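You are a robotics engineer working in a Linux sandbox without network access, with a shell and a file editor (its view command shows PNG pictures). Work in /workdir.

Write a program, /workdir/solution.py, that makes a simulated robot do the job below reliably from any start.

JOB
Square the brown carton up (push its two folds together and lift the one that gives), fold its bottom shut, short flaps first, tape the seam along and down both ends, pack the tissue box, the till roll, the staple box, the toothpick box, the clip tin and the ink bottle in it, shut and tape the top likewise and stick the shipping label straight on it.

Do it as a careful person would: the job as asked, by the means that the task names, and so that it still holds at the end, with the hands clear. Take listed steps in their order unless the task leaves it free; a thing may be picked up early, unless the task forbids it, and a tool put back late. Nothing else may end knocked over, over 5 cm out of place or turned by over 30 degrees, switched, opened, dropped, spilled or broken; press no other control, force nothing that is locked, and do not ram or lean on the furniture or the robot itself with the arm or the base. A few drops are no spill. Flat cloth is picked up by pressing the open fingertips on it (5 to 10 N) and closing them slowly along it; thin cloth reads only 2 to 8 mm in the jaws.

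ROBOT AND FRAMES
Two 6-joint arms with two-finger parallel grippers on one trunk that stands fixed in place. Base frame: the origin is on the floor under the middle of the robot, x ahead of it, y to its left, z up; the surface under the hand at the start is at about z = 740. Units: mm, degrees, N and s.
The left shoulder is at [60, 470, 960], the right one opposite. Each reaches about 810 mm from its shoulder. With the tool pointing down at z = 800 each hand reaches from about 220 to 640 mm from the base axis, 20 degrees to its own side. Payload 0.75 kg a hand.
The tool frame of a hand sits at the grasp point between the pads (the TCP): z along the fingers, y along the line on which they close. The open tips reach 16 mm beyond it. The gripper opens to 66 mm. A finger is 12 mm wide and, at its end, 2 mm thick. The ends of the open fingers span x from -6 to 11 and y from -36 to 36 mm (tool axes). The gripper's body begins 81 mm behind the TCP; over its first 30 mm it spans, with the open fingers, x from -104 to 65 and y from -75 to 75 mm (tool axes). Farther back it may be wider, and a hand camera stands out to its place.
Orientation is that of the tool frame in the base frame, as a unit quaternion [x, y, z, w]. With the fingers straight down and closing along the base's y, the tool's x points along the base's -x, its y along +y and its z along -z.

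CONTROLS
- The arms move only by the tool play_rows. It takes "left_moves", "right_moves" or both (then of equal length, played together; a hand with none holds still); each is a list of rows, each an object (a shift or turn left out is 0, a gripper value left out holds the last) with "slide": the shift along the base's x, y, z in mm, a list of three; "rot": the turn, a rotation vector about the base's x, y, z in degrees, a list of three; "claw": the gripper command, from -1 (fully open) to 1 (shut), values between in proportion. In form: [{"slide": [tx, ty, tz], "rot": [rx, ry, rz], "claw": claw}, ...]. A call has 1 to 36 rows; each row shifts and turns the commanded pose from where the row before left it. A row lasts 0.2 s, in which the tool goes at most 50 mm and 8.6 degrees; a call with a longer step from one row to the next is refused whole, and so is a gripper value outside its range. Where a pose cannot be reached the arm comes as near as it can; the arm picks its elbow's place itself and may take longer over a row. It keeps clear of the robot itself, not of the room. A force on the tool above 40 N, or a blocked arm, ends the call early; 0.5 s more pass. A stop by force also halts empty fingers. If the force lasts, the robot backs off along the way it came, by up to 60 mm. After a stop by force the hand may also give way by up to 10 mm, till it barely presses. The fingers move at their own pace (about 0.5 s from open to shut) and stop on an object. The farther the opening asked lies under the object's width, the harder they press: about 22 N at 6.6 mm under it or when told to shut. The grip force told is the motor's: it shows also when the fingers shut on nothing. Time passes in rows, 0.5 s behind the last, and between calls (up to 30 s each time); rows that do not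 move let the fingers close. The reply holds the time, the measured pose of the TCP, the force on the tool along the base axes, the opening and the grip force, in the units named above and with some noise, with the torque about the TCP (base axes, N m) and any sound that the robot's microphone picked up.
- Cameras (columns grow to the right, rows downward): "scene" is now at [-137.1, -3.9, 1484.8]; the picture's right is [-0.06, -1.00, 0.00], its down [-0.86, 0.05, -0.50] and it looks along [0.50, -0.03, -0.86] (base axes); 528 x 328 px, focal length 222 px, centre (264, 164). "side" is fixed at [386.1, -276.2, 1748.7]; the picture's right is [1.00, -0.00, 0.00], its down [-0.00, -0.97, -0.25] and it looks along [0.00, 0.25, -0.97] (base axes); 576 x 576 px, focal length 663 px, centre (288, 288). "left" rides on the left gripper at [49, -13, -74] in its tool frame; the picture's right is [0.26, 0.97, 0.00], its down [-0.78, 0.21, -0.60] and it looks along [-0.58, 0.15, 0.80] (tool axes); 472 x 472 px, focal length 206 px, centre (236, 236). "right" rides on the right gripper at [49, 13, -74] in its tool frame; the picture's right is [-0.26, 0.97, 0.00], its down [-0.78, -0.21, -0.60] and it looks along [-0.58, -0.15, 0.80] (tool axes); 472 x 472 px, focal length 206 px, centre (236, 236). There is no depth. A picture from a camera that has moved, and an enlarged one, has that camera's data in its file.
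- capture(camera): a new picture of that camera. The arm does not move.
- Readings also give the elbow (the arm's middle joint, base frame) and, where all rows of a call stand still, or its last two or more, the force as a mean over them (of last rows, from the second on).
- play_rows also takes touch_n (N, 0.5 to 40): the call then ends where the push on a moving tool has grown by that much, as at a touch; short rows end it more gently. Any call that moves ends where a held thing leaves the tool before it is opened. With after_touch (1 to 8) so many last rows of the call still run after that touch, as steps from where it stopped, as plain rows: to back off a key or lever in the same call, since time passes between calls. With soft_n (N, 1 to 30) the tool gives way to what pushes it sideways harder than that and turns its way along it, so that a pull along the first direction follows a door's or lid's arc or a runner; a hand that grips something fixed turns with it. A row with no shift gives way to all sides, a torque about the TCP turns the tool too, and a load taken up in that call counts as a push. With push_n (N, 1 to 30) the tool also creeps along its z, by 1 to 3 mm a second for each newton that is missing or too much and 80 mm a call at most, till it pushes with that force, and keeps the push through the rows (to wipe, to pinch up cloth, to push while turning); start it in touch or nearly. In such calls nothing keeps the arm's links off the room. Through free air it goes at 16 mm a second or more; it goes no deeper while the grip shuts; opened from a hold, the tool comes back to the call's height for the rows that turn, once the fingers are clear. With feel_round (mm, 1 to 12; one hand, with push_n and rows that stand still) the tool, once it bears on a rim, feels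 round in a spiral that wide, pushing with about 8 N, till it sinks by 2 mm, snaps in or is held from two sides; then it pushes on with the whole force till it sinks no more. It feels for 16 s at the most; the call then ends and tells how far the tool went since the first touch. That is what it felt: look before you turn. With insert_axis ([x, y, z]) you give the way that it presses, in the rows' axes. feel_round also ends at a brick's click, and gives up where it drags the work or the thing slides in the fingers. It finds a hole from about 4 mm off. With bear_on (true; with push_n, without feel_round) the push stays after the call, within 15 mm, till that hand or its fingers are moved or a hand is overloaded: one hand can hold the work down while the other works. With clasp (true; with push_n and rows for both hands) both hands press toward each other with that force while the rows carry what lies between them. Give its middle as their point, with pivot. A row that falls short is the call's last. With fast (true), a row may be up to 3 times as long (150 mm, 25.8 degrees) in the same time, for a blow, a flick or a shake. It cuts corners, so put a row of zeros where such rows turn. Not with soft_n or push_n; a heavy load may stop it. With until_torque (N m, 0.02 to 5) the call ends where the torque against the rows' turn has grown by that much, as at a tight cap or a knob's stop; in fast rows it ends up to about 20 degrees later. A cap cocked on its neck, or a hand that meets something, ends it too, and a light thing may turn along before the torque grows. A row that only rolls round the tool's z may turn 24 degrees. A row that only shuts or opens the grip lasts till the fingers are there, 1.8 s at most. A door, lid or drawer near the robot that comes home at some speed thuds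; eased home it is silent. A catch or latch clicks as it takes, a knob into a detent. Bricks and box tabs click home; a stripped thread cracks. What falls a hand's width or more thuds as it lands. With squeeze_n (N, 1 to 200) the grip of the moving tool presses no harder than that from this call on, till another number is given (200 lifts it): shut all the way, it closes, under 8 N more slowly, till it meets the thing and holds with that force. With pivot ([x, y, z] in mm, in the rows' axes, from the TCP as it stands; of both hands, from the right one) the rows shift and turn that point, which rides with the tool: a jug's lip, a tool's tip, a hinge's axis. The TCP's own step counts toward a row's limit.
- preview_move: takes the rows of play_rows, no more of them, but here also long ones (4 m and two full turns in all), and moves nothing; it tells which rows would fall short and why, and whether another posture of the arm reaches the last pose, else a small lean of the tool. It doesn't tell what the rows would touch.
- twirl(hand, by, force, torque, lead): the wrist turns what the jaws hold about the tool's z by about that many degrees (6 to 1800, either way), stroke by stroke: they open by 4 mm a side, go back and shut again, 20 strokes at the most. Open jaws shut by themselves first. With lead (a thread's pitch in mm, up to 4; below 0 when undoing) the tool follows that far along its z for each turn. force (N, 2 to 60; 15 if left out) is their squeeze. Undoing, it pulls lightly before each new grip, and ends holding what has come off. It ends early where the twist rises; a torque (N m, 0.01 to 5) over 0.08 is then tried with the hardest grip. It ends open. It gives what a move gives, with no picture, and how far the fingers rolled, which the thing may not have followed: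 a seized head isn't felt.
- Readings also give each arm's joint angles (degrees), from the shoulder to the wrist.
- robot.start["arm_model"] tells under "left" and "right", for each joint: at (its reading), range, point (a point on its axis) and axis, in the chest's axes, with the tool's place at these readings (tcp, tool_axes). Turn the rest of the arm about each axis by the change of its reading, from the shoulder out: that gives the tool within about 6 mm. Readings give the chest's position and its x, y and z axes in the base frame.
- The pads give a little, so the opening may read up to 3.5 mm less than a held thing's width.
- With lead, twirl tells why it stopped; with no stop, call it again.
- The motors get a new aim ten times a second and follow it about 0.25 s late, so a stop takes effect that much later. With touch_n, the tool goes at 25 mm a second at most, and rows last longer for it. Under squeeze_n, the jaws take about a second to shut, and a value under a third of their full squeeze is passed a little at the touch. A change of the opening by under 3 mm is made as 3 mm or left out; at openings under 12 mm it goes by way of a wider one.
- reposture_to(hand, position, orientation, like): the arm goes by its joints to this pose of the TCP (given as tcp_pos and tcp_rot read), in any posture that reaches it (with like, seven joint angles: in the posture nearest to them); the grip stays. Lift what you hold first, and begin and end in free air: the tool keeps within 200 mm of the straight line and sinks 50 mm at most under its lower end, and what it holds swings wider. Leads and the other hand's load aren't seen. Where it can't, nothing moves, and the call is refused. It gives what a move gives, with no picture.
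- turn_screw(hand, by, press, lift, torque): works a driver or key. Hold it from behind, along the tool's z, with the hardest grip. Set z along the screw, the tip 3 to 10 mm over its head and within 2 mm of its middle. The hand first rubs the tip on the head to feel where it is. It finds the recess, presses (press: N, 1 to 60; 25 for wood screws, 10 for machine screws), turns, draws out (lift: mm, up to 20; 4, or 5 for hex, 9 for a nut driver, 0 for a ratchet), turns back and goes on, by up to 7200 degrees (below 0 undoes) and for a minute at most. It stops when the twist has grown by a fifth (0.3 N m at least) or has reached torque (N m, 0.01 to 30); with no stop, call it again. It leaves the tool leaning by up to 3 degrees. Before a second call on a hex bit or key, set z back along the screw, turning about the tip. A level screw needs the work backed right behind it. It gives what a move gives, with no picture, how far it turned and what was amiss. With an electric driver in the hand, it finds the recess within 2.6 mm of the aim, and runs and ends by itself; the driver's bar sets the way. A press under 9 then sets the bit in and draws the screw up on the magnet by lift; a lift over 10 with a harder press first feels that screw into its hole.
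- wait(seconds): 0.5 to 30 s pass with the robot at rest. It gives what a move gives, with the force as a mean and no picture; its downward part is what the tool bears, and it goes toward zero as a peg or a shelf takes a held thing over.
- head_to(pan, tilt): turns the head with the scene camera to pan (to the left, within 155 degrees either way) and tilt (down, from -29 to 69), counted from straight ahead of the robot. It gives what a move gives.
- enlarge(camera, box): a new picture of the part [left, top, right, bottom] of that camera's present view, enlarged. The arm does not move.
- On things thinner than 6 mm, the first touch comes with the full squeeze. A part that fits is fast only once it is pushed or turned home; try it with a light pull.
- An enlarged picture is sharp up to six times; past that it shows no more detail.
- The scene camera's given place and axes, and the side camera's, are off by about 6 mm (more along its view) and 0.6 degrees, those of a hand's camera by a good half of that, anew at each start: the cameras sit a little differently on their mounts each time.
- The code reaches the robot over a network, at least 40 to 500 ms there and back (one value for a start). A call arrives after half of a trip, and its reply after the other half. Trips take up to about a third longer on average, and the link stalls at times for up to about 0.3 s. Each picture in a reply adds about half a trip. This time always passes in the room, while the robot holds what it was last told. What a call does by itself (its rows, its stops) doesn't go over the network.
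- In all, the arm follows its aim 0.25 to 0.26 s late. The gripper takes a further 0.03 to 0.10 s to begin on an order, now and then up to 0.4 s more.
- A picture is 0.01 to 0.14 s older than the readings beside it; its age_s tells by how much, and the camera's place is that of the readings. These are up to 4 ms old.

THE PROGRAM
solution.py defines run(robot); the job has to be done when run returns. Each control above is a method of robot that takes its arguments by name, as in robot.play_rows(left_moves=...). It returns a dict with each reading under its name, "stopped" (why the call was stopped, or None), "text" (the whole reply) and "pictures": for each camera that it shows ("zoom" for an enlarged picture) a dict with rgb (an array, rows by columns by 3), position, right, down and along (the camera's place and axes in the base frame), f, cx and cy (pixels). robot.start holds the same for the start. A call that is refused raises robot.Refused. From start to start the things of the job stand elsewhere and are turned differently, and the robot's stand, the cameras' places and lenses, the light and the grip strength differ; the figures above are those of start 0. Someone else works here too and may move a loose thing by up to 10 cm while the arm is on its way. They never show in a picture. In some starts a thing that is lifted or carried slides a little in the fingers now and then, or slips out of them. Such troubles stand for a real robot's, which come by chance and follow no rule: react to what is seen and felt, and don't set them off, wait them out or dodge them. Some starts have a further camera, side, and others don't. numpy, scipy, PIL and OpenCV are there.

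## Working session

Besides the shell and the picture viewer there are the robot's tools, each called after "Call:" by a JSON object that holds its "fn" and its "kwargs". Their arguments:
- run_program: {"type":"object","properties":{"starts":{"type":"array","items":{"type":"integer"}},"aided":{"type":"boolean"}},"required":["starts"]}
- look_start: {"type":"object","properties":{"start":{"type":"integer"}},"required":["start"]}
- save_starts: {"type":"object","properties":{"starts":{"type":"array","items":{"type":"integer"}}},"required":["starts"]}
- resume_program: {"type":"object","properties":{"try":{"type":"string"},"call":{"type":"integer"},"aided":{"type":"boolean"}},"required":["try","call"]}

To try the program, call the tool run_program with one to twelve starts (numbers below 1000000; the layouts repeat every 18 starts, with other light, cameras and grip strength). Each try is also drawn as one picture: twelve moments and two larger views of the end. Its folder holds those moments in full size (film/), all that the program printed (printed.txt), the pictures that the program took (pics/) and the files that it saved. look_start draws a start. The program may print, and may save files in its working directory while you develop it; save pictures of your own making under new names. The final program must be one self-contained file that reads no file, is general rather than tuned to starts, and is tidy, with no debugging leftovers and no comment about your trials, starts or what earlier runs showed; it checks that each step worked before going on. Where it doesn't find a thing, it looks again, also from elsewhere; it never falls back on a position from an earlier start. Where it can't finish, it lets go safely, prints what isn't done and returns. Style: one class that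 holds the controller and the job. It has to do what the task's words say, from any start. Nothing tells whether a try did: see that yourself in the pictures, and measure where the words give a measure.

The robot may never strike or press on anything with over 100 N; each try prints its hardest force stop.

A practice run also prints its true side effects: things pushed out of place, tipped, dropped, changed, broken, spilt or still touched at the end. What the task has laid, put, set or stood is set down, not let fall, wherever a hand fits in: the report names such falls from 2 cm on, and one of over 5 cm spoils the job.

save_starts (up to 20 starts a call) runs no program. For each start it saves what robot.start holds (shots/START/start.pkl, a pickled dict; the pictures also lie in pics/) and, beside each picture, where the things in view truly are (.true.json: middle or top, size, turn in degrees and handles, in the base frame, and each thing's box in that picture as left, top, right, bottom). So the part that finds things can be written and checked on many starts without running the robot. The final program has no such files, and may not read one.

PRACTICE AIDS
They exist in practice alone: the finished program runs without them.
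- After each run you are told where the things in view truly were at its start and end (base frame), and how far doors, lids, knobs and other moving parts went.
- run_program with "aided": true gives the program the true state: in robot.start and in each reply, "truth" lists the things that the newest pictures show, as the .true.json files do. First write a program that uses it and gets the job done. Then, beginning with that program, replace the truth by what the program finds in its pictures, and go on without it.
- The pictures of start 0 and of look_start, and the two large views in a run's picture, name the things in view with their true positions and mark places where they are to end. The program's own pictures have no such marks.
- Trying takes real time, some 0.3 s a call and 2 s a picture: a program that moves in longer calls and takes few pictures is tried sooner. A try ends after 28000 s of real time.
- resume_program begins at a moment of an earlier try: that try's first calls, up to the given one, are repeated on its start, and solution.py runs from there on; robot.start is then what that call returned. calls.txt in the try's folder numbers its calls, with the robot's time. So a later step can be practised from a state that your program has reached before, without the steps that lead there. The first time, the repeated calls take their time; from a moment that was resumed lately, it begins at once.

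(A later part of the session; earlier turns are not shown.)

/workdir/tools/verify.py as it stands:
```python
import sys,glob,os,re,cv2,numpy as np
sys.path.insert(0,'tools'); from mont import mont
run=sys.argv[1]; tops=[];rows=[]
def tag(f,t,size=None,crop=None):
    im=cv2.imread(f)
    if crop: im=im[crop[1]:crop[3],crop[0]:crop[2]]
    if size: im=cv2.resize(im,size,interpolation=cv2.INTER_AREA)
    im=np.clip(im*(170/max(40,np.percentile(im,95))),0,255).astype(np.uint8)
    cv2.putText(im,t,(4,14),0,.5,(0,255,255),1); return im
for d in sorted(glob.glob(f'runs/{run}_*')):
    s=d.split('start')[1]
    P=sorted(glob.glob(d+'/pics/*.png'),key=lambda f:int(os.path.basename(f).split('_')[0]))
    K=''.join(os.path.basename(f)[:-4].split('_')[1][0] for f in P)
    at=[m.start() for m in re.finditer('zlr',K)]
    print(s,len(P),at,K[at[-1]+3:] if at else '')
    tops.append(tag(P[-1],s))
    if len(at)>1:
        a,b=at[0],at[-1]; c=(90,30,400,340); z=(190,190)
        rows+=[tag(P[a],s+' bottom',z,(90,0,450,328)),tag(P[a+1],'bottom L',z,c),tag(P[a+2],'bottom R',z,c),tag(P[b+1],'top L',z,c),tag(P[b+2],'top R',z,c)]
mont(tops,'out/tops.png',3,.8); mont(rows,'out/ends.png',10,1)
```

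Call:
{"fn": "run_program", "kwargs": {"starts": [306,317,314,300,301,302,303,304,305,316], "aided": false}}

```text
start 306: the program ran to its end; ended at 1387 s after 863 calls; force stops 1, the hardest at 51 N; side effects: none; picture: runs/143_start306/film.png
truly, at the start (base frame, mm): brown carton middle [420.0, -77.0, 742.0], turned -102.0 degrees; tissue box middle [375.0, 215.0, 768.0], turned 78.0 degrees; brown carton inside top [376.0, -68.0, 823.0], turned -102.0 degrees; till roll middle [528.0, 184.0, 776.0], turned -12.0 degrees; staple box middle [355.0, 120.0, 761.0], turned 78.0 degrees; toothpick box middle [508.0, 88.0, 763.0], turned 78.0 degrees; clip tin middle [432.0, 104.0, 762.0], turned -12.0 degrees; ink bottle middle [451.0, 199.0, 779.0], turned -12.0 degrees; shipping label middle [474.0, 312.0, 823.0], turned -12.0 degrees; brown carton left wall middle [425.0, -52.0, 748.0], turned to 2.0 degrees (shut 90.0, open 0.0); brown carton back wall middle [386.0, -233.0, 751.0], turned to 178.0 degrees (shut 90.0, open 0.0); brown carton left bottom flap middle [340.0, -34.0, 748.0], turned to 0.0 degrees (shut 90.0, open 0.0); brown carton front bottom flap middle [331.0, -58.0, 742.0], turned to 0.0 degrees (shut 90.0, open 0.0); brown carton left top flap middle [511.0, -71.0, 748.0], turned to 0.0 degrees (shut 90.0, open 0.0); brown carton front top flap middle [509.0, -96.0, 742.0], turned to 0.0 degrees (shut 90.0, open 0.0); brown carton back bottom flap middle [297.0, -214.0, 751.0], turned to 0.0 degrees (shut 90.0, open 0.0)
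truly, at the end (base frame, mm): brown carton middle [446.0, -196.0, 792.0], turned -89.0 degrees; tissue box middle [392.0, -252.0, 767.0], turned 138.0 degrees; brown carton inside top [364.0, -198.0, 748.0], turned -89.0 degrees; staple box middle [339.0, -148.0, 760.0], turned 134.0 degrees; toothpick box middle [337.0, -152.0, 788.0], turned 133.0 degrees; clip tin middle [392.0, -252.0, 801.0], turned -115.0 degrees; ink bottle middle [314.0, -207.0, 775.0], turned -64.0 degrees; shipping label middle [322.0, -177.0, 845.0], turned -179.0 degrees; red tape gun middle [368.0, -465.0, 777.0], turned 4.0 degrees; tape gun board middle [383.0, -467.0, 744.0], turned -85.0 degrees; brown carton right top flap middle [365.0, -267.0, 839.0], turned to 90.0 degrees (shut 90.0, open 0.0); brown carton right wall middle [367.0, -307.0, 792.0], turned to 88.1 degrees (shut 90.0, open 0.0); label feeder middle [479.0, 337.0, 785.0], turned -12.0 degrees; brown carton back top flap middle [323.0, -204.0, 843.0], turned to 90.3 degrees (shut 90.0, open 0.0); brown carton front top flap middle [405.0, -197.0, 843.0], turned to 90.1 degrees (shut 90.0, open 0.0); brown carton back wall middle [283.0, -205.0, 792.0], turned to 91.9 degrees (shut 90.0, open 0.0)
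truly, parts that move: brown carton left wall turns from 90 (shut) to 0 (open) degrees: 2 at the start, 2 to 135 on the way, 88.1 at the end; brown carton back wall turns from 90 (shut) to 0 (open) degrees: 178 at the start, 45 to 178 on the way, 91.9 at the end; brown carton left bottom flap turns from 90 (shut) to 0 (open) degrees: 0 at the start, -0.6 to 97.2 on the way, 89.7 at the end; brown carton front bottom flap turns from 90 (shut) to 0 (open) degrees: 0 at the start, -1.5 to 90.3 on the way, 90 at the end; brown carton left top flap turns from 90 (shut) to 0 (open) degrees: 0 at the start, -1 to 97.9 on the way, 90 at the end; brown carton front top flap turns from 90 (shut) to 0 (open) degrees: 0 at the start, -7.2 to 90.3 on the way, 90.1 at the end; brown carton back bottom flap turns from 90 (shut) to 0 (open) degrees: 0 at the start, -6.3 to 90.3 on the way, 90 at the end; brown carton back top flap turns from 90 (shut) to 0 (open) degrees: 0 at the start, 0 to 90.3 on the way, 90.3 at the end
The carton is packed, taped and labelled.

start 317: the program ran to its end; ended at 1490 s after 945 calls; force stops 0; side effects: none; picture: runs/143_start317/film.png
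truly, at the start (base frame, mm): tissue box middle [579.0, 96.0, 768.0], turned -159.0 degrees; brown carton inside top [471.0, -133.0, 823.0], turned -98.0 degrees; till roll middle [523.0, 242.0, 776.0], turned 111.0 degrees; staple box middle [670.0, 131.0, 761.0], turned -159.0 degrees; toothpick box middle [614.0, 276.0, 763.0], turned -159.0 degrees; clip tin middle [642.0, 204.0, 762.0], turned 111.0 degrees; ink bottle middle [551.0, 169.0, 779.0], turned 111.0 degrees; shipping label middle [444.0, 128.0, 823.0], turned 111.0 degrees; brown carton left bottom flap middle [432.0, -103.0, 748.0], turned to 0.0 degrees (shut 90.0, open 0.0); brown carton front bottom flap middle [425.0, -127.0, 742.0], turned to 0.0 degrees (shut 90.0, open 0.0); brown carton back bottom flap middle [403.0, -286.0, 751.0], turned to 0.0 degrees (shut 90.0, open 0.0); label feeder middle [420.0, 119.0, 785.0], turned 111.0 degrees; brown carton left wall middle [519.0, -115.0, 748.0], turned to 2.0 degrees (shut 90.0, open 0.0); brown carton back wall middle [494.0, -298.0, 751.0], turned to 178.0 degrees (shut 90.0, open 0.0)
truly, at the end (base frame, mm): brown carton middle [470.0, -186.0, 792.0], turned -79.0 degrees; tissue box middle [428.0, -251.0, 767.0], turned 148.0 degrees; brown carton inside top [390.0, -202.0, 748.0], turned -79.0 degrees; till roll middle [416.0, -136.0, 776.0], turned 106.0 degrees; staple box middle [357.0, -157.0, 760.0], turned 143.0 degrees; toothpick box middle [354.0, -159.0, 788.0], turned 144.0 degrees; clip tin middle [425.0, -250.0, 801.0], turned -154.0 degrees; ink bottle middle [343.0, -219.0, 775.0], turned -132.0 degrees; shipping label middle [345.0, -174.0, 845.0], turned -168.0 degrees; red tape gun middle [443.0, -552.0,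 777.0], turned 0.0 degrees; tape gun board middle [458.0, -551.0, 744.0], turned -90.0 degrees; brown carton right top flap middle [402.0, -267.0, 839.0], turned to 90.0 degrees (shut 90.0, open 0.0); brown carton right wall middle [410.0, -307.0, 792.0], turned to 89.7 degrees (shut 90.0, open 0.0); brown carton back top flap middle [349.0, -210.0, 843.0], turned to 90.3 degrees (shut 90.0, open 0.0); brown carton back wall middle [309.0, -218.0, 792.0], turned to 90.3 degrees (shut 90.0, open 0.0); brown carton front top flap middle [430.0, -194.0, 843.0], turned to 90.1 degrees (shut 90.0, open 0.0)
truly, parts that move: brown carton left bottom flap turns from 90 (shut) to 0 (open) degrees: 0 at the start, -0.5 to 98.2 on the way, 89.7 at the end; brown carton front bottom flap turns from 90 (shut) to 0 (open) degrees: 0 at the start, -1.5 to 90.3 on the way, 90 at the end; brown carton back bottom flap turns from 90 (shut) to 0 (open) degrees: 0 at the start, -7.6 to 90.3 on the way, 90 at the end; brown carton left wall turns from 90 (shut) to 0 (open) degrees: 2 at the start, 2 to 135 on the way, 89.7 at the end; brown carton back wall turns from 90 (shut) to 0 (open) degrees: 178 at the start, 45 to 178 on the way, 90.3 at the end; brown carton right bottom flap turns from 90 (shut) to 0 (open) degrees: -0 at the start, -0 to 102.7 on the way, 89.8 at the end; brown carton left top flap turns from 90 (shut) to 0 (open) degrees: 0 at the start, -4.7 to 98.2 on the way, 90 at the end; brown carton front top flap turns from 90 (shut) to 0 (open) degrees: 0 at the start, -4.4 to 90.3 on the way, 90.1 at the end
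The carton is packed, taped and labelled.

start 314: the program ran to its end; ended at 1334 s after 899 calls; force stops 0; side effects: none; picture: runs/143_start314/film.png
truly, at the start (base frame, mm): tissue box middle [524.0, 239.0, 768.0], turned -23.0 degrees; brown carton inside top [447.0, -123.0, 823.0], turned -94.0 degrees; till roll middle [465.0, 95.0, 776.0], turned -113.0 degrees; staple box middle [435.0, 276.0, 761.0], turned -23.0 degrees; toothpick box middle [375.0, 132.0, 763.0], turned -23.0 degrees; clip tin middle [405.0, 204.0, 762.0], turned -113.0 degrees; ink bottle middle [495.0, 167.0, 779.0], turned -113.0 degrees; shipping label middle [601.0, 123.0, 823.0], turned -113.0 degrees; brown carton left bottom flap middle [406.0, -95.0, 748.0], turned to 0.0 degrees (shut 90.0, open 0.0); brown carton front bottom flap middle [400.0, -120.0, 742.0], turned to 0.0 degrees (shut 90.0, open 0.0); brown carton left wall middle [493.0, -100.0, 748.0], turned to 2.0 degrees (shut 90.0, open 0.0); brown carton back bottom flap middle [390.0, -279.0, 751.0], turned to 0.0 degrees (shut 90.0, open 0.0); goods board middle [527.0, 154.0, 744.0], turned -113.0 degrees; brown carton back wall middle [481.0, -285.0, 751.0], turned to 178.0 degrees (shut 90.0, open 0.0); brown carton left top flap middle [580.0, -106.0, 748.0], turned to 0.0 degrees (shut 90.0, open 0.0); label feeder middle [625.0, 113.0, 785.0], turned -113.0 degrees
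truly, at the end (base frame, mm): brown carton middle [450.0, -195.0, 792.0], turned -87.0 degrees; tissue box middle [402.0, -254.0, 767.0], turned -40.0 degrees; brown carton inside top [369.0, -200.0, 748.0], turned -87.0 degrees; till roll middle [403.0, -140.0, 776.0], turned 73.0 degrees; staple box middle [341.0, -155.0, 760.0], turned 135.0 degrees; toothpick box middle [335.0, -153.0, 788.0], turned 136.0 degrees; clip tin middle [398.0, -255.0, 801.0], turned -14.0 degrees; ink bottle middle [320.0, -211.0, 775.0], turned -42.0 degrees; shipping label middle [324.0, -180.0, 845.0], turned -177.0 degrees; red tape gun middle [408.0, -490.0, 777.0], turned -7.0 degrees; tape gun board middle [421.0, -496.0, 744.0], turned -97.0 degrees; brown carton right top flap middle [371.0, -268.0, 839.0], turned to 90.0 degrees (shut 90.0, open 0.0); brown carton right wall middle [375.0, -309.0, 792.0], turned to 88.0 degrees (shut 90.0, open 0.0); brown carton back top flap middle [328.0, -207.0, 843.0], turned to 90.2 degrees (shut 90.0, open 0.0); brown carton front top flap middle [410.0, -197.0, 843.0], turned to 90.2 degrees (shut 90.0, open 0.0); brown carton back wall middle [287.0, -209.0, 792.0], turned to 92.0 degrees (shut 90.0, open 0.0)
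truly, parts that move: brown carton left bottom flap turns from 90 (shut) to 0 (open) degrees: 0 at the start, -0.3 to 96.7 on the way, 89.7 at the end; brown carton front bottom flap turns from 90 (shut) to 0 (open) degrees: 0 at the start, -1.5 to 90.3 on the way, 90 at the end; brown carton left wall turns from 90 (shut) to 0 (open) degrees: 2 at the start, 2 to 135 on the way, 88 at the end; brown carton back bottom flap turns from 90 (shut) to 0 (open) degrees: 0 at the start, -7 to 90.3 on the way, 90 at the end; brown carton back wall turns from 90 (shut) to 0 (open) degrees: 178 at the start, 45 to 178 on the way, 92 at the end; brown carton left top flap turns from 90 (shut) to 0 (open) degrees: 0 at the start, -2.1 to 95.7 on the way, 90 at the end; brown carton right bottom flap turns from 90 (shut) to 0 (open) degrees: -0 at the start, -0 to 102 on the way, 89.8 at the end; brown carton front top flap turns from 90 (shut) to 0 (open) degrees: 0 at the start, -6.5 to 90.3 on the way, 90.2 at the end
The carton is packed, taped and labelled.

start 300: the program ran to its end; ended at 1481 s after 843 calls; force stops 0; side effects: none; picture: runs/143_start300/film.png
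truly, at the start (base frame, mm): tissue box middle [419.0, 191.0, 768.0], turned 7.0 degrees; brown carton inside top [461.0, -133.0, 823.0], turned -83.0 degrees; till roll middle [437.0, 36.0, 776.0], turned -83.0 degrees; staple box middle [322.0, 180.0, 761.0], turned 7.0 degrees; toothpick box middle [340.0, 25.0, 763.0], turned 7.0 degrees; clip tin middle [331.0, 103.0, 762.0], turned -83.0 degrees; ink bottle middle [428.0, 114.0, 779.0], turned -83.0 degrees; shipping label middle [542.0, 127.0, 823.0], turned -83.0 degrees; brown carton back bottom flap middle [433.0, -298.0, 751.0], turned to 0.0 degrees (shut 90.0, open 0.0); brown carton front bottom flap middle [415.0, -139.0, 742.0], turned to 0.0 degrees (shut 90.0, open 0.0); brown carton back wall middle [524.0, -287.0, 751.0], turned to 178.0 degrees (shut 90.0, open 0.0); brown carton left bottom flap middle [416.0, -113.0, 748.0], turned to 0.0 degrees (shut 90.0, open 0.0); goods board middle [462.0, 118.0, 744.0], turned -83.0 degrees; brown carton left wall middle [502.0, -103.0, 748.0], turned to 2.0 degrees (shut 90.0, open 0.0); label feeder middle [567.0, 130.0, 785.0], turned -83.0 degrees; brown carton back top flap middle [615.0, -277.0, 751.0], turned to 0.0 degrees (shut 90.0, open 0.0)
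truly, at the end (base frame, mm): brown carton middle [451.0, -196.0, 792.0], turned -86.0 degrees; tissue box middle [400.0, -257.0, 767.0], turned -39.0 degrees; brown carton inside top [370.0, -203.0, 748.0], turned -86.0 degrees; till roll middle [407.0, -142.0, 776.0], turned -96.0 degrees; staple box middle [338.0, -159.0, 760.0], turned -43.0 degrees; toothpick box middle [341.0, -156.0, 788.0], turned 138.0 degrees; clip tin middle [400.0, -253.0, 801.0], turned 179.0 degrees; shipping label middle [325.0, -182.0, 845.0], turned -176.0 degrees; red tape gun middle [481.0, -505.0, 777.0], turned -3.0 degrees; brown carton right top flap middle [375.0, -270.0, 839.0], turned to 89.9 degrees (shut 90.0, open 0.0); brown carton right wall middle [378.0, -310.0, 792.0], turned to 89.2 degrees (shut 90.0, open 0.0); tape gun board middle [495.0, -507.0, 744.0], turned -93.0 degrees; brown carton back top flap middle [329.0, -208.0, 843.0], turned to 90.2 degrees (shut 90.0, open 0.0); brown carton front top flap middle [411.0, -199.0, 843.0], turned to 90.2 degrees (shut 90.0, open 0.0); brown carton back wall middle [288.0, -211.0, 792.0], turned to 90.8 degrees (shut 90.0, open 0.0)
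truly, parts that move: brown carton back bottom flap turns from 90 (shut) to 0 (open) degrees: 0 at the start, -7.3 to 90.3 on the way, 90 at the end; brown carton front bottom flap turns from 90 (shut) to 0 (open) degrees: 0 at the start, -1.5 to 90.3 on the way, 90 at the end; brown carton back wall turns from 90 (shut) to 0 (open) degrees: 178 at the start, 45 to 178 on the way, 90.8 at the end; brown carton left bottom flap turns from 90 (shut) to 0 (open) degrees: 0 at the start, 0 to 98.8 on the way, 89.7 at the end; brown carton left wall turns from 90 (shut) to 0 (open) degrees: 2 at the start, 2 to 135 on the way, 89.2 at the end; brown carton back top flap turns from 90 (shut) to 0 (open) degrees: 0 at the start, 0 to 90.3 on the way, 90.2 at the end; brown carton right bottom flap turns from 90 (shut) to 0 (open) degrees: -0 at the start, -0 to 102.5 on the way, 89.7 at the end; brown carton left top flap turns from 90 (shut) to 0 (open) degrees: 0 at the start, -3.4 to 98.8 on the way, 89.9 at the end
The carton is packed, taped and labelled.

start 301: the program ran to its end; ended at 1625 s after 1076 calls; force stops 0; side effects: none; picture: runs/143_start301/film.png
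truly, at the start (base frame, mm): tissue box middle [664.0, 107.0, 768.0], turned -115.0 degrees; brown carton inside top [466.0, -198.0, 823.0], turned -99.0 degrees; till roll middle [522.0, 172.0, 776.0], turned 155.0 degrees; staple box middle [704.0, 195.0, 761.0], turned -115.0 degrees; toothpick box middle [563.0, 260.0, 763.0], turned -115.0 degrees; clip tin middle [634.0, 228.0, 762.0], turned 155.0 degrees; ink bottle middle [593.0, 139.0, 779.0], turned 155.0 degrees; shipping label middle [545.0, 35.0, 823.0], turned 155.0 degrees; brown carton left bottom flap middle [427.0, -167.0, 748.0], turned to 0.0 degrees (shut 90.0, open 0.0); brown carton front bottom flap middle [420.0, -191.0, 742.0], turned to 0.0 degrees (shut 90.0, open 0.0); brown carton back bottom flap middle [396.0, -349.0, 751.0], turned to 0.0 degrees (shut 90.0, open 0.0); brown carton left wall middle [514.0, -180.0, 748.0], turned to 2.0 degrees (shut 90.0, open 0.0); label feeder middle [534.0, 11.0, 785.0], turned 155.0 degrees; brown carton back wall middle [486.0, -363.0, 751.0], turned to 178.0 degrees (shut 90.0, open 0.0); brown carton left top flap middle [600.0, -194.0, 748.0], turned to 0.0 degrees (shut 90.0, open 0.0)
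truly, at the end (base frame, mm): brown carton middle [468.0, -204.0, 792.0], turned -86.0 degrees; tissue box middle [412.0, -260.0, 767.0], turned 141.0 degrees; brown carton inside top [387.0, -210.0, 748.0], turned -86.0 degrees; till roll middle [421.0, -147.0, 776.0], turned 85.0 degrees; staple box middle [361.0, -164.0, 760.0], turned -43.0 degrees; toothpick box middle [360.0, -164.0, 788.0], turned -43.0 degrees; clip tin middle [416.0, -263.0, 801.0], turned 33.0 degrees; ink bottle middle [335.0, -222.0, 775.0], turned -83.0 degrees; shipping label middle [342.0, -178.0, 845.0], turned -177.0 degrees; red tape gun middle [454.0, -597.0, 777.0], turned 13.0 degrees; brown carton right top flap middle [391.0, -277.0, 839.0], turned to 90.0 degrees (shut 90.0, open 0.0); tape gun board middle [471.0, -596.0, 744.0], turned -76.0 degrees; brown carton right wall middle [394.0, -318.0, 792.0], turned to 89.2 degrees (shut 90.0, open 0.0); brown carton back top flap middle [346.0, -215.0, 843.0], turned to 90.3 degrees (shut 90.0, open 0.0); brown carton front top flap middle [428.0, -207.0, 843.0], turned to 90.2 degrees (shut 90.0, open 0.0); brown carton back wall middle [305.0, -218.0, 792.0], turned to 90.8 degrees (shut 90.0, open 0.0)
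truly, parts that move: brown carton left bottom flap turns from 90 (shut) to 0 (open) degrees: 0 at the start, 0 to 100.3 on the way, 89.7 at the end; brown carton front bottom flap turns from 90 (shut) to 0 (open) degrees: 0 at the start, -1.4 to 90.3 on the way, 90 at the end; brown carton back bottom flap turns from 90 (shut) to 0 (open) degrees: 0 at the start, -7.1 to 90.3 on the way, 90 at the end; brown carton left wall turns from 90 (shut) to 0 (open) degrees: 2 at the start, 2 to 135 on the way, 89.2 at the end; brown carton back wall turns from 90 (shut) to 0 (open) degrees: 178 at the start, 45 to 178 on the way, 90.8 at the end; brown carton left top flap turns from 90 (shut) to 0 (open) degrees: 0 at the start, -2.3 to 97.3 on the way, 90 at the end; brown carton back top flap turns from 90 (shut) to 0 (open) degrees: 0 at the start, 0 to 90.3 on the way, 90.3 at the end; brown carton right bottom flap turns from 90 (shut) to 0 (open) degrees: -0 at the start, -0 to 106.2 on the way, 89.8 at the end
The carton is packed, taped and labelled.

start 302: the program ran to its end; ended at 1300 s after 831 calls; force stops 0; side effects: none; picture: runs/143_start302/film.png
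truly, at the start (base frame, mm): brown carton middle [451.0, -82.0, 742.0], turned -97.0 degrees; tissue box middle [400.0, 284.0, 768.0], turned 33.0 degrees; brown carton inside top [406.0, -76.0, 823.0], turned -97.0 degrees; till roll middle [484.0, 153.0, 776.0], turned -57.0 degrees; staple box middle [319.0, 232.0, 761.0], turned 33.0 degrees; toothpick box middle [402.0, 101.0, 763.0], turned 33.0 degrees; clip tin middle [361.0, 166.0, 762.0], turned -57.0 degrees; ink bottle middle [442.0, 218.0, 779.0], turned -57.0 degrees; shipping label middle [539.0, 280.0, 823.0], turned -57.0 degrees; brown carton back bottom flap middle [339.0, -229.0, 751.0], turned to 0.0 degrees (shut 90.0, open 0.0); brown carton back wall middle [430.0, -241.0, 751.0], turned to 178.0 degrees (shut 90.0, open 0.0); brown carton front bottom flap middle [360.0, -70.0, 742.0], turned to 0.0 degrees (shut 90.0, open 0.0); brown carton left bottom flap middle [367.0, -46.0, 748.0], turned to 0.0 degrees (shut 90.0, open 0.0); brown carton left wall middle [454.0, -57.0, 748.0], turned to 2.0 degrees (shut 90.0, open 0.0); brown carton back top flap middle [520.0, -253.0, 751.0], turned to 0.0 degrees (shut 90.0, open 0.0); brown carton front top flap middle [541.0, -94.0, 742.0], turned to 0.0 degrees (shut 90.0, open 0.0)
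truly, at the end (base frame, mm): brown carton middle [461.0, -196.0, 792.0], turned -85.0 degrees; tissue box middle [412.0, -251.0, 767.0], turned 141.0 degrees; brown carton inside top [379.0, -203.0, 748.0], turned -85.0 degrees; till roll middle [411.0, -140.0, 776.0], turned 149.0 degrees; staple box middle [350.0, -159.0, 760.0], turned 138.0 degrees; toothpick box middle [351.0, -156.0, 788.0], turned 137.0 degrees; clip tin middle [412.0, -251.0, 801.0], turned 47.0 degrees; ink bottle middle [330.0, -213.0, 775.0], turned -103.0 degrees; shipping label middle [336.0, -183.0, 845.0], turned -175.0 degrees; red tape gun middle [413.0, -462.0, 777.0], turned -17.0 degrees; tape gun board middle [428.0, -472.0, 744.0], turned -108.0 degrees; brown carton right top flap middle [384.0, -269.0, 839.0], turned to 90.0 degrees (shut 90.0, open 0.0); brown carton right wall middle [388.0, -310.0, 792.0], turned to 89.5 degrees (shut 90.0, open 0.0); brown carton back top flap middle [338.0, -207.0, 843.0], turned to 90.3 degrees (shut 90.0, open 0.0); brown carton front top flap middle [420.0, -199.0, 843.0], turned to 90.2 degrees (shut 90.0, open 0.0); brown carton back wall middle [298.0, -210.0, 792.0], turned to 90.5 degrees (shut 90.0, open 0.0)
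truly, parts that move: brown carton back bottom flap turns from 90 (shut) to 0 (open) degrees: 0 at the start, -7.9 to 90.3 on the way, 90 at the end; brown carton back wall turns from 90 (shut) to 0 (open) degrees: 178 at the start, 45 to 178 on the way, 90.5 at the end; brown carton front bottom flap turns from 90 (shut) to 0 (open) degrees: 0 at the start, -1.6 to 90.3 on the way, 90 at the end; brown carton left bottom flap turns from 90 (shut) to 0 (open) degrees: 0 at the start, -0.4 to 99.4 on the way, 89.7 at the end; brown carton left wall turns from 90 (shut) to 0 (open) degrees: 2 at the start, 2 to 135 on the way, 89.5 at the end; brown carton back top flap turns from 90 (shut) to 0 (open) degrees: 0 at the start, 0 to 90.3 on the way, 90.3 at the end; brown carton front top flap turns from 90 (shut) to 0 (open) degrees: 0 at the start, -6.9 to 90.3 on the way, 90.2 at the end; brown carton right bottom flap turns from 90 (shut) to 0 (open) degrees: -0 at the start, -0 to 103.9 on the way, 89.9 at the end
The carton is packed, taped and labelled.

start 303: the program ran to its end; ended at 1645 s after 852 calls; force stops 0; side effects: none; picture: runs/143_start303/film.png
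truly, at the start (base frame, mm): brown carton middle [454.0, -94.0, 742.0], turned -97.0 degrees; tissue box middle [477.0, 318.0, 768.0], turned -26.0 degrees; brown carton inside top [410.0, -88.0, 823.0], turned -97.0 degrees; till roll middle [408.0, 178.0, 776.0], turned -116.0 degrees; staple box middle [390.0, 361.0, 761.0], turned -26.0 degrees; toothpick box middle [321.0, 222.0, 763.0], turned -26.0 degrees; clip tin middle [355.0, 291.0, 762.0], turned -116.0 degrees; ink bottle middle [442.0, 248.0, 779.0], turned -116.0 degrees; shipping label middle [545.0, 197.0, 823.0], turned -116.0 degrees; brown carton left bottom flap middle [370.0, -58.0, 748.0], turned to 0.0 degrees (shut 90.0, open 0.0); brown carton front bottom flap middle [363.0, -82.0, 742.0], turned to 0.0 degrees (shut 90.0, open 0.0); brown carton left wall middle [457.0, -69.0, 748.0], turned to 2.0 degrees (shut 90.0, open 0.0); brown carton back bottom flap middle [344.0, -241.0, 751.0], turned to 0.0 degrees (shut 90.0, open 0.0); brown carton left top flap middle [544.0, -79.0, 748.0], turned to 0.0 degrees (shut 90.0, open 0.0); brown carton back wall middle [434.0, -252.0, 751.0], turned to 178.0 degrees (shut 90.0, open 0.0); brown carton front top flap middle [545.0, -105.0, 742.0], turned to 0.0 degrees (shut 90.0, open 0.0)
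truly, at the end (base frame, mm): brown carton middle [459.0, -204.0, 792.0], turned -87.0 degrees; tissue box middle [408.0, -259.0, 767.0], turned 138.0 degrees; brown carton inside top [377.0, -208.0, 748.0], turned -87.0 degrees; till roll middle [413.0, -148.0, 776.0], turned 109.0 degrees; staple box middle [348.0, -159.0, 760.0], turned -44.0 degrees; toothpick box middle [350.0, -161.0, 788.0], turned -44.0 degrees; clip tin middle [407.0, -260.0, 801.0], turned 3.0 degrees; ink bottle middle [326.0, -217.0, 775.0], turned -127.0 degrees; shipping label middle [337.0, -185.0, 845.0], turned -177.0 degrees; red tape gun middle [437.0, -439.0, 777.0], turned -2.0 degrees; brown carton right top flap middle [380.0, -275.0, 839.0], turned to 90.0 degrees (shut 90.0, open 0.0); brown carton right wall middle [382.0, -315.0, 792.0], turned to 89.6 degrees (shut 90.0, open 0.0); tape gun board middle [453.0, -444.0, 744.0], turned -92.0 degrees; brown carton back top flap middle [336.0, -211.0, 843.0], turned to 90.3 degrees (shut 90.0, open 0.0); brown carton front top flap middle [418.0, -206.0, 843.0], turned to 90.2 degrees (shut 90.0, open 0.0); brown carton back wall middle [295.0, -213.0, 792.0], turned to 90.4 degrees (shut 90.0, open 0.0)
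truly, parts that move: brown carton left bottom flap turns from 90 (shut) to 0 (open) degrees: 0 at the start, -0.4 to 99.5 on the way, 89.7 at the end; brown carton front bottom flap turns from 90 (shut) to 0 (open) degrees: 0 at the start, -1.5 to 90.3 on the way, 90 at the end; brown carton left wall turns from 90 (shut) to 0 (open) degrees: 2 at the start, 2 to 135 on the way, 89.6 at the end; brown carton back bottom flap turns from 90 (shut) to 0 (open) degrees: 0 at the start, -7.5 to 90.3 on the way, 90 at the end; brown carton left top flap turns from 90 (shut) to 0 (open) degrees: 0 at the start, -2.2 to 102.7 on the way, 90 at the end; brown carton back wall turns from 90 (shut) to 0 (open) degrees: 178 at the start, 45 to 178 on the way, 90.4 at the end; brown carton front top flap turns from 90 (shut) to 0 (open) degrees: 0 at the start, -7.4 to 90.3 on the way, 90.2 at the end; brown carton right bottom flap turns from 90 (shut) to 0 (open) degrees: -0 at the start, -0 to 103.8 on the way, 89.8 at the end
The carton is packed, taped and labelled.

start 304: the program ran to its end; ended at 1316 s after 869 calls; force stops 1, the hardest at 40 N; side effects: none; picture: runs/143_start304/film.png
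truly, at the start (base frame, mm): tissue box middle [549.0, 166.0, 768.0], turned -105.0 degrees; brown carton inside top [495.0, -169.0, 823.0], turned -109.0 degrees; till roll middle [398.0, 206.0, 776.0], turned 165.0 degrees; staple box middle [574.0, 259.0, 761.0], turned -105.0 degrees; toothpick box middle [423.0, 300.0, 763.0], turned -105.0 degrees; clip tin middle [499.0, 279.0, 762.0], turned 165.0 degrees; ink bottle middle [473.0, 186.0, 779.0], turned 165.0 degrees; shipping label middle [443.0, 75.0, 823.0], turned 165.0 degrees; label feeder middle [437.0, 50.0, 785.0], turned 165.0 degrees; goods board middle [464.0, 152.0, 744.0], turned 165.0 degrees; brown carton left bottom flap middle [463.0, -131.0, 748.0], turned to 0.0 degrees (shut 90.0, open 0.0); brown carton front bottom flap middle [451.0, -154.0, 742.0], turned to 0.0 degrees (shut 90.0, open 0.0); brown carton back bottom flap middle [400.0, -306.0, 751.0], turned to 0.0 degrees (shut 90.0, open 0.0); brown carton left wall middle [545.0, -159.0, 748.0], turned to 2.0 degrees (shut 90.0, open 0.0); brown carton back wall middle [487.0, -335.0, 751.0], turned to 178.0 degrees (shut 90.0, open 0.0); brown carton left top flap middle [628.0, -187.0, 748.0], turned to 0.0 degrees (shut 90.0, open 0.0)
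truly, at the end (base frame, mm): brown carton middle [491.0, -213.0, 792.0], turned -90.0 degrees; tissue box middle [436.0, -268.0, 767.0], turned -44.0 degrees; brown carton inside top [409.0, -213.0, 748.0], turned -90.0 degrees; till roll middle [450.0, -154.0, 776.0], turned 68.0 degrees; staple box middle [384.0, -166.0, 760.0], turned 132.0 degrees; toothpick box middle [384.0, -166.0, 788.0], turned 132.0 degrees; clip tin middle [436.0, -266.0, 801.0], turned 141.0 degrees; ink bottle middle [362.0, -221.0, 775.0], turned -112.0 degrees; shipping label middle [370.0, -189.0, 845.0], turned 179.0 degrees; brown carton right top flap middle [407.0, -282.0, 839.0], turned to 90.0 degrees (shut 90.0, open 0.0); brown carton right wall middle [408.0, -322.0, 792.0], turned to 88.0 degrees (shut 90.0, open 0.0); red tape gun middle [517.0, -566.0, 777.0], turned 12.0 degrees; tape gun board middle [530.0, -568.0, 744.0], turned -79.0 degrees; brown carton back top flap middle [368.0, -218.0, 843.0], turned to 90.3 degrees (shut 90.0, open 0.0); brown carton front top flap middle [450.0, -213.0, 843.0], turned to 90.1 degrees (shut 90.0, open 0.0); brown carton back wall middle [327.0, -218.0, 792.0], turned to 92.0 degrees (shut 90.0, open 0.0)
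truly, parts that move: brown carton left bottom flap turns from 90 (shut) to 0 (open) degrees: 0 at the start, 0 to 98.5 on the way, 89.7 at the end; brown carton front bottom flap turns from 90 (shut) to 0 (open) degrees: 0 at the start, -2.7 to 90.3 on the way, 90 at the end; brown carton back bottom flap turns from 90 (shut) to 0 (open) degrees: 0 at the start, -7.6 to 90.3 on the way, 90 at the end; brown carton left wall turns from 90 (shut) to 0 (open) degrees: 2 at the start, 2 to 135 on the way, 88 at the end; brown carton back wall turns from 90 (shut) to 0 (open) degrees: 178 at the start, 45 to 178 on the way, 92 at the end; brown carton left top flap turns from 90 (shut) to 0 (open) degrees: 0 at the start, -3 to 98.8 on the way, 90 at the end; brown carton back top flap turns from 90 (shut) to 0 (open) degrees: 0 at the start, 0 to 90.3 on the way, 90.3 at the end; brown carton right bottom flap turns from 90 (shut) to 0 (open) degrees: -0 at the start, -0 to 106.6 on the way, 89.8 at the end
The carton is packed, taped and labelled.

start 305: the program ran to its end; ended at 1576 s after 823 calls; force stops 0; side effects: none; picture: runs/143_start305/film.png
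truly, at the start (base frame, mm): brown carton middle [492.0, -115.0, 742.0], turned -88.0 degrees; tissue box middle [423.0, 228.0, 768.0], turned 3.0 degrees; brown carton inside top [447.0, -116.0, 823.0], turned -88.0 degrees; till roll middle [431.0, 73.0, 776.0], turned -87.0 degrees; staple box middle [326.0, 223.0, 761.0], turned 3.0 degrees; toothpick box middle [334.0, 68.0, 763.0], turned 3.0 degrees; clip tin middle [330.0, 146.0, 762.0], turned -87.0 degrees; ink bottle middle [427.0, 150.0, 779.0], turned -87.0 degrees; shipping label middle [541.0, 156.0, 823.0], turned -87.0 degrees; brown carton left bottom flap middle [404.0, -92.0, 748.0], turned to 0.0 degrees (shut 90.0, open 0.0); brown carton front bottom flap middle [401.0, -118.0, 742.0], turned to 0.0 degrees (shut 90.0, open 0.0); brown carton back bottom flap middle [406.0, -277.0, 751.0], turned to 0.0 degrees (shut 90.0, open 0.0); goods board middle [462.0, 152.0, 744.0], turned -87.0 degrees; brown carton left wall middle [491.0, -89.0, 748.0], turned to 2.0 degrees (shut 90.0, open 0.0); label feeder middle [567.0, 158.0, 785.0], turned -87.0 degrees; brown carton back wall middle [498.0, -274.0, 751.0], turned to 178.0 degrees (shut 90.0, open 0.0)
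truly, at the end (base frame, mm): brown carton middle [454.0, -203.0, 792.0], turned -89.0 degrees; tissue box middle [399.0, -259.0, 767.0], turned -43.0 degrees; till roll middle [410.0, -143.0, 776.0], turned -104.0 degrees; staple box middle [346.0, -160.0, 760.0], turned 133.0 degrees; toothpick box middle [345.0, -158.0, 788.0], turned 134.0 degrees; clip tin middle [401.0, -260.0, 801.0], turned -171.0 degrees; ink bottle middle [325.0, -213.0, 775.0], turned -119.0 degrees; shipping label middle [334.0, -181.0, 845.0], turned -180.0 degrees; red tape gun middle [495.0, -486.0, 777.0], turned -7.0 degrees; brown carton right top flap middle [372.0, -273.0, 839.0], turned to 90.0 degrees (shut 90.0, open 0.0); brown carton right wall middle [374.0, -313.0, 792.0], turned to 88.1 degrees (shut 90.0, open 0.0); tape gun board middle [511.0, -492.0, 744.0], turned -97.0 degrees; brown carton back top flap middle [331.0, -210.0, 843.0], turned to 90.3 degrees (shut 90.0, open 0.0); brown carton front top flap middle [413.0, -203.0, 843.0], turned to 90.1 degrees (shut 90.0, open 0.0); brown carton back wall middle [290.0, -210.0, 792.0], turned to 91.9 degrees (shut 90.0, open 0.0)
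truly, parts that move: brown carton left bottom flap turns from 90 (shut) to 0 (open) degrees: 0 at the start, -0.2 to 98.7 on the way, 89.7 at the end; brown carton front bottom flap turns from 90 (shut) to 0 (open) degrees: 0 at the start, -1.5 to 90.3 on the way, 90 at the end; brown carton back bottom flap turns from 90 (shut) to 0 (open) degrees: 0 at the start, -8.1 to 90.3 on the way, 90 at the end; brown carton left wall turns from 90 (shut) to 0 (open) degrees: 2 at the start, 2 to 135 on the way, 88.1 at the end; brown carton back wall turns from 90 (shut) to 0 (open) degrees: 178 at the start, 45 to 178 on the way, 91.9 at the end; brown carton right bottom flap turns from 90 (shut) to 0 (open) degrees: -0 at the start, -0.2 to 104 on the way, 89.8 at the end; brown carton left top flap turns from 90 (shut) to 0 (open) degrees: 0 at the start, -2.5 to 101.4 on the way, 90 at the end; brown carton front top flap turns from 90 (shut) to 0 (open) degrees: 0 at the start, -7.8 to 90.3 on the way, 90.1 at the end
The carton is packed, taped and labelled.

start 316: the program ran to its end; ended at 1259 s after 795 calls; force stops 0; side effects: none; picture: runs/143_start316/film.png
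truly, at the start (base frame, mm): brown carton middle [480.0, -128.0, 742.0], turned -101.0 degrees; tissue box middle [453.0, 236.0, 768.0], turned 7.0 degrees; brown carton inside top [436.0, -119.0, 823.0], turned -101.0 degrees; till roll middle [473.0, 81.0, 776.0], turned -83.0 degrees; staple box middle [357.0, 224.0, 761.0], turned 7.0 degrees; toothpick box middle [377.0, 69.0, 763.0], turned 7.0 degrees; clip tin middle [367.0, 146.0, 762.0], turned -83.0 degrees; ink bottle middle [463.0, 159.0, 779.0], turned -83.0 degrees; shipping label middle [577.0, 173.0, 823.0], turned -83.0 degrees; goods board middle [498.0, 163.0, 744.0], turned -83.0 degrees; label feeder middle [603.0, 176.0, 785.0], turned -83.0 degrees; brown carton left bottom flap middle [399.0, -86.0, 748.0], turned to 0.0 degrees (shut 90.0, open 0.0); brown carton front bottom flap middle [390.0, -110.0, 742.0], turned to 0.0 degrees (shut 90.0, open 0.0); brown carton back bottom flap middle [359.0, -267.0, 751.0], turned to 0.0 degrees (shut 90.0, open 0.0); brown carton left wall middle [485.0, -103.0, 748.0], turned to 2.0 degrees (shut 90.0, open 0.0); brown carton back wall middle [449.0, -285.0, 751.0], turned to 178.0 degrees (shut 90.0, open 0.0)
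truly, at the end (base frame, mm): brown carton middle [464.0, -187.0, 792.0], turned -81.0 degrees; tissue box middle [417.0, -248.0, 767.0], turned -34.0 degrees; brown carton inside top [383.0, -200.0, 748.0], turned -81.0 degrees; till roll middle [411.0, -133.0, 776.0], turned -91.0 degrees; staple box middle [351.0, -157.0, 760.0], turned 142.0 degrees; toothpick box middle [350.0, -156.0, 788.0], turned 142.0 degrees; clip tin middle [416.0, -247.0, 801.0], turned -180.0 degrees; ink bottle middle [338.0, -216.0, 775.0], turned -28.0 degrees; shipping label middle [341.0, -180.0, 845.0], turned -169.0 degrees; red tape gun middle [425.0, -468.0, 777.0], turned -10.0 degrees; tape gun board middle [444.0, -477.0, 744.0], turned -100.0 degrees; brown carton right top flap middle [393.0, -266.0, 839.0], turned to 90.0 degrees (shut 90.0, open 0.0); brown carton right wall middle [400.0, -306.0, 792.0], turned to 89.6 degrees (shut 90.0, open 0.0); brown carton back top flap middle [343.0, -208.0, 843.0], turned to 90.3 degrees (shut 90.0, open 0.0); brown carton front top flap middle [424.0, -194.0, 843.0], turned to 90.2 degrees (shut 90.0, open 0.0); brown carton back wall middle [302.0, -214.0, 792.0], turned to 90.4 degrees (shut 90.0, open 0.0)
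truly, parts that move: brown carton left bottom flap turns from 90 (shut) to 0 (open) degrees: 0 at the start, -0.3 to 100.5 on the way, 89.7 at the end; brown carton front bottom flap turns from 90 (shut) to 0 (open) degrees: 0 at the start, -1.6 to 90.3 on the way, 90 at the end; brown carton back bottom flap turns from 90 (shut) to 0 (open) degrees: 0 at the start, -7.7 to 90.3 on the way, 90 at the end; brown carton left wall turns from 90 (shut) to 0 (open) degrees: 2 at the start, 2 to 135 on the way, 89.6 at the end; brown carton back wall turns from 90 (shut) to 0 (open) degrees: 178 at the start, 45 to 178 on the way, 90.4 at the end; brown carton back top flap turns from 90 (shut) to 0 (open) degrees: 0 at the start, -1.1 to 90.3 on the way, 90.3 at the end; brown carton right bottom flap turns from 90 (shut) to 0 (open) degrees: -0 at the start, -0 to 102.8 on the way, 89.8 at the end; brown carton left top flap turns from 90 (shut) to 0 (open) degrees: 0 at the start, -2.3 to 101.9 on the way, 90 at the end
The carton is packed, taped and labelled.
```

```bash
cd /workdir && cp solution.py old/clean_v2.py && python3 tools/verify.py 143
```

```text
300 260 [119, 250] zzzzrzz
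301 328 [118, 313] zzzzrzzzzrzz
302 256 [116, 246] zzzzrzz
303 263 [115, 253] zzzzrzz
304 270 [117, 260] zzzzrzz
305 262 [118, 252] zzzzrzz
306 262 [116, 252] zzzzrzz
314 274 [126, 264] zzzzrzz
316 251 [120, 241] zzzzrzz
317 289 [118, 279] zzzzrzz
```

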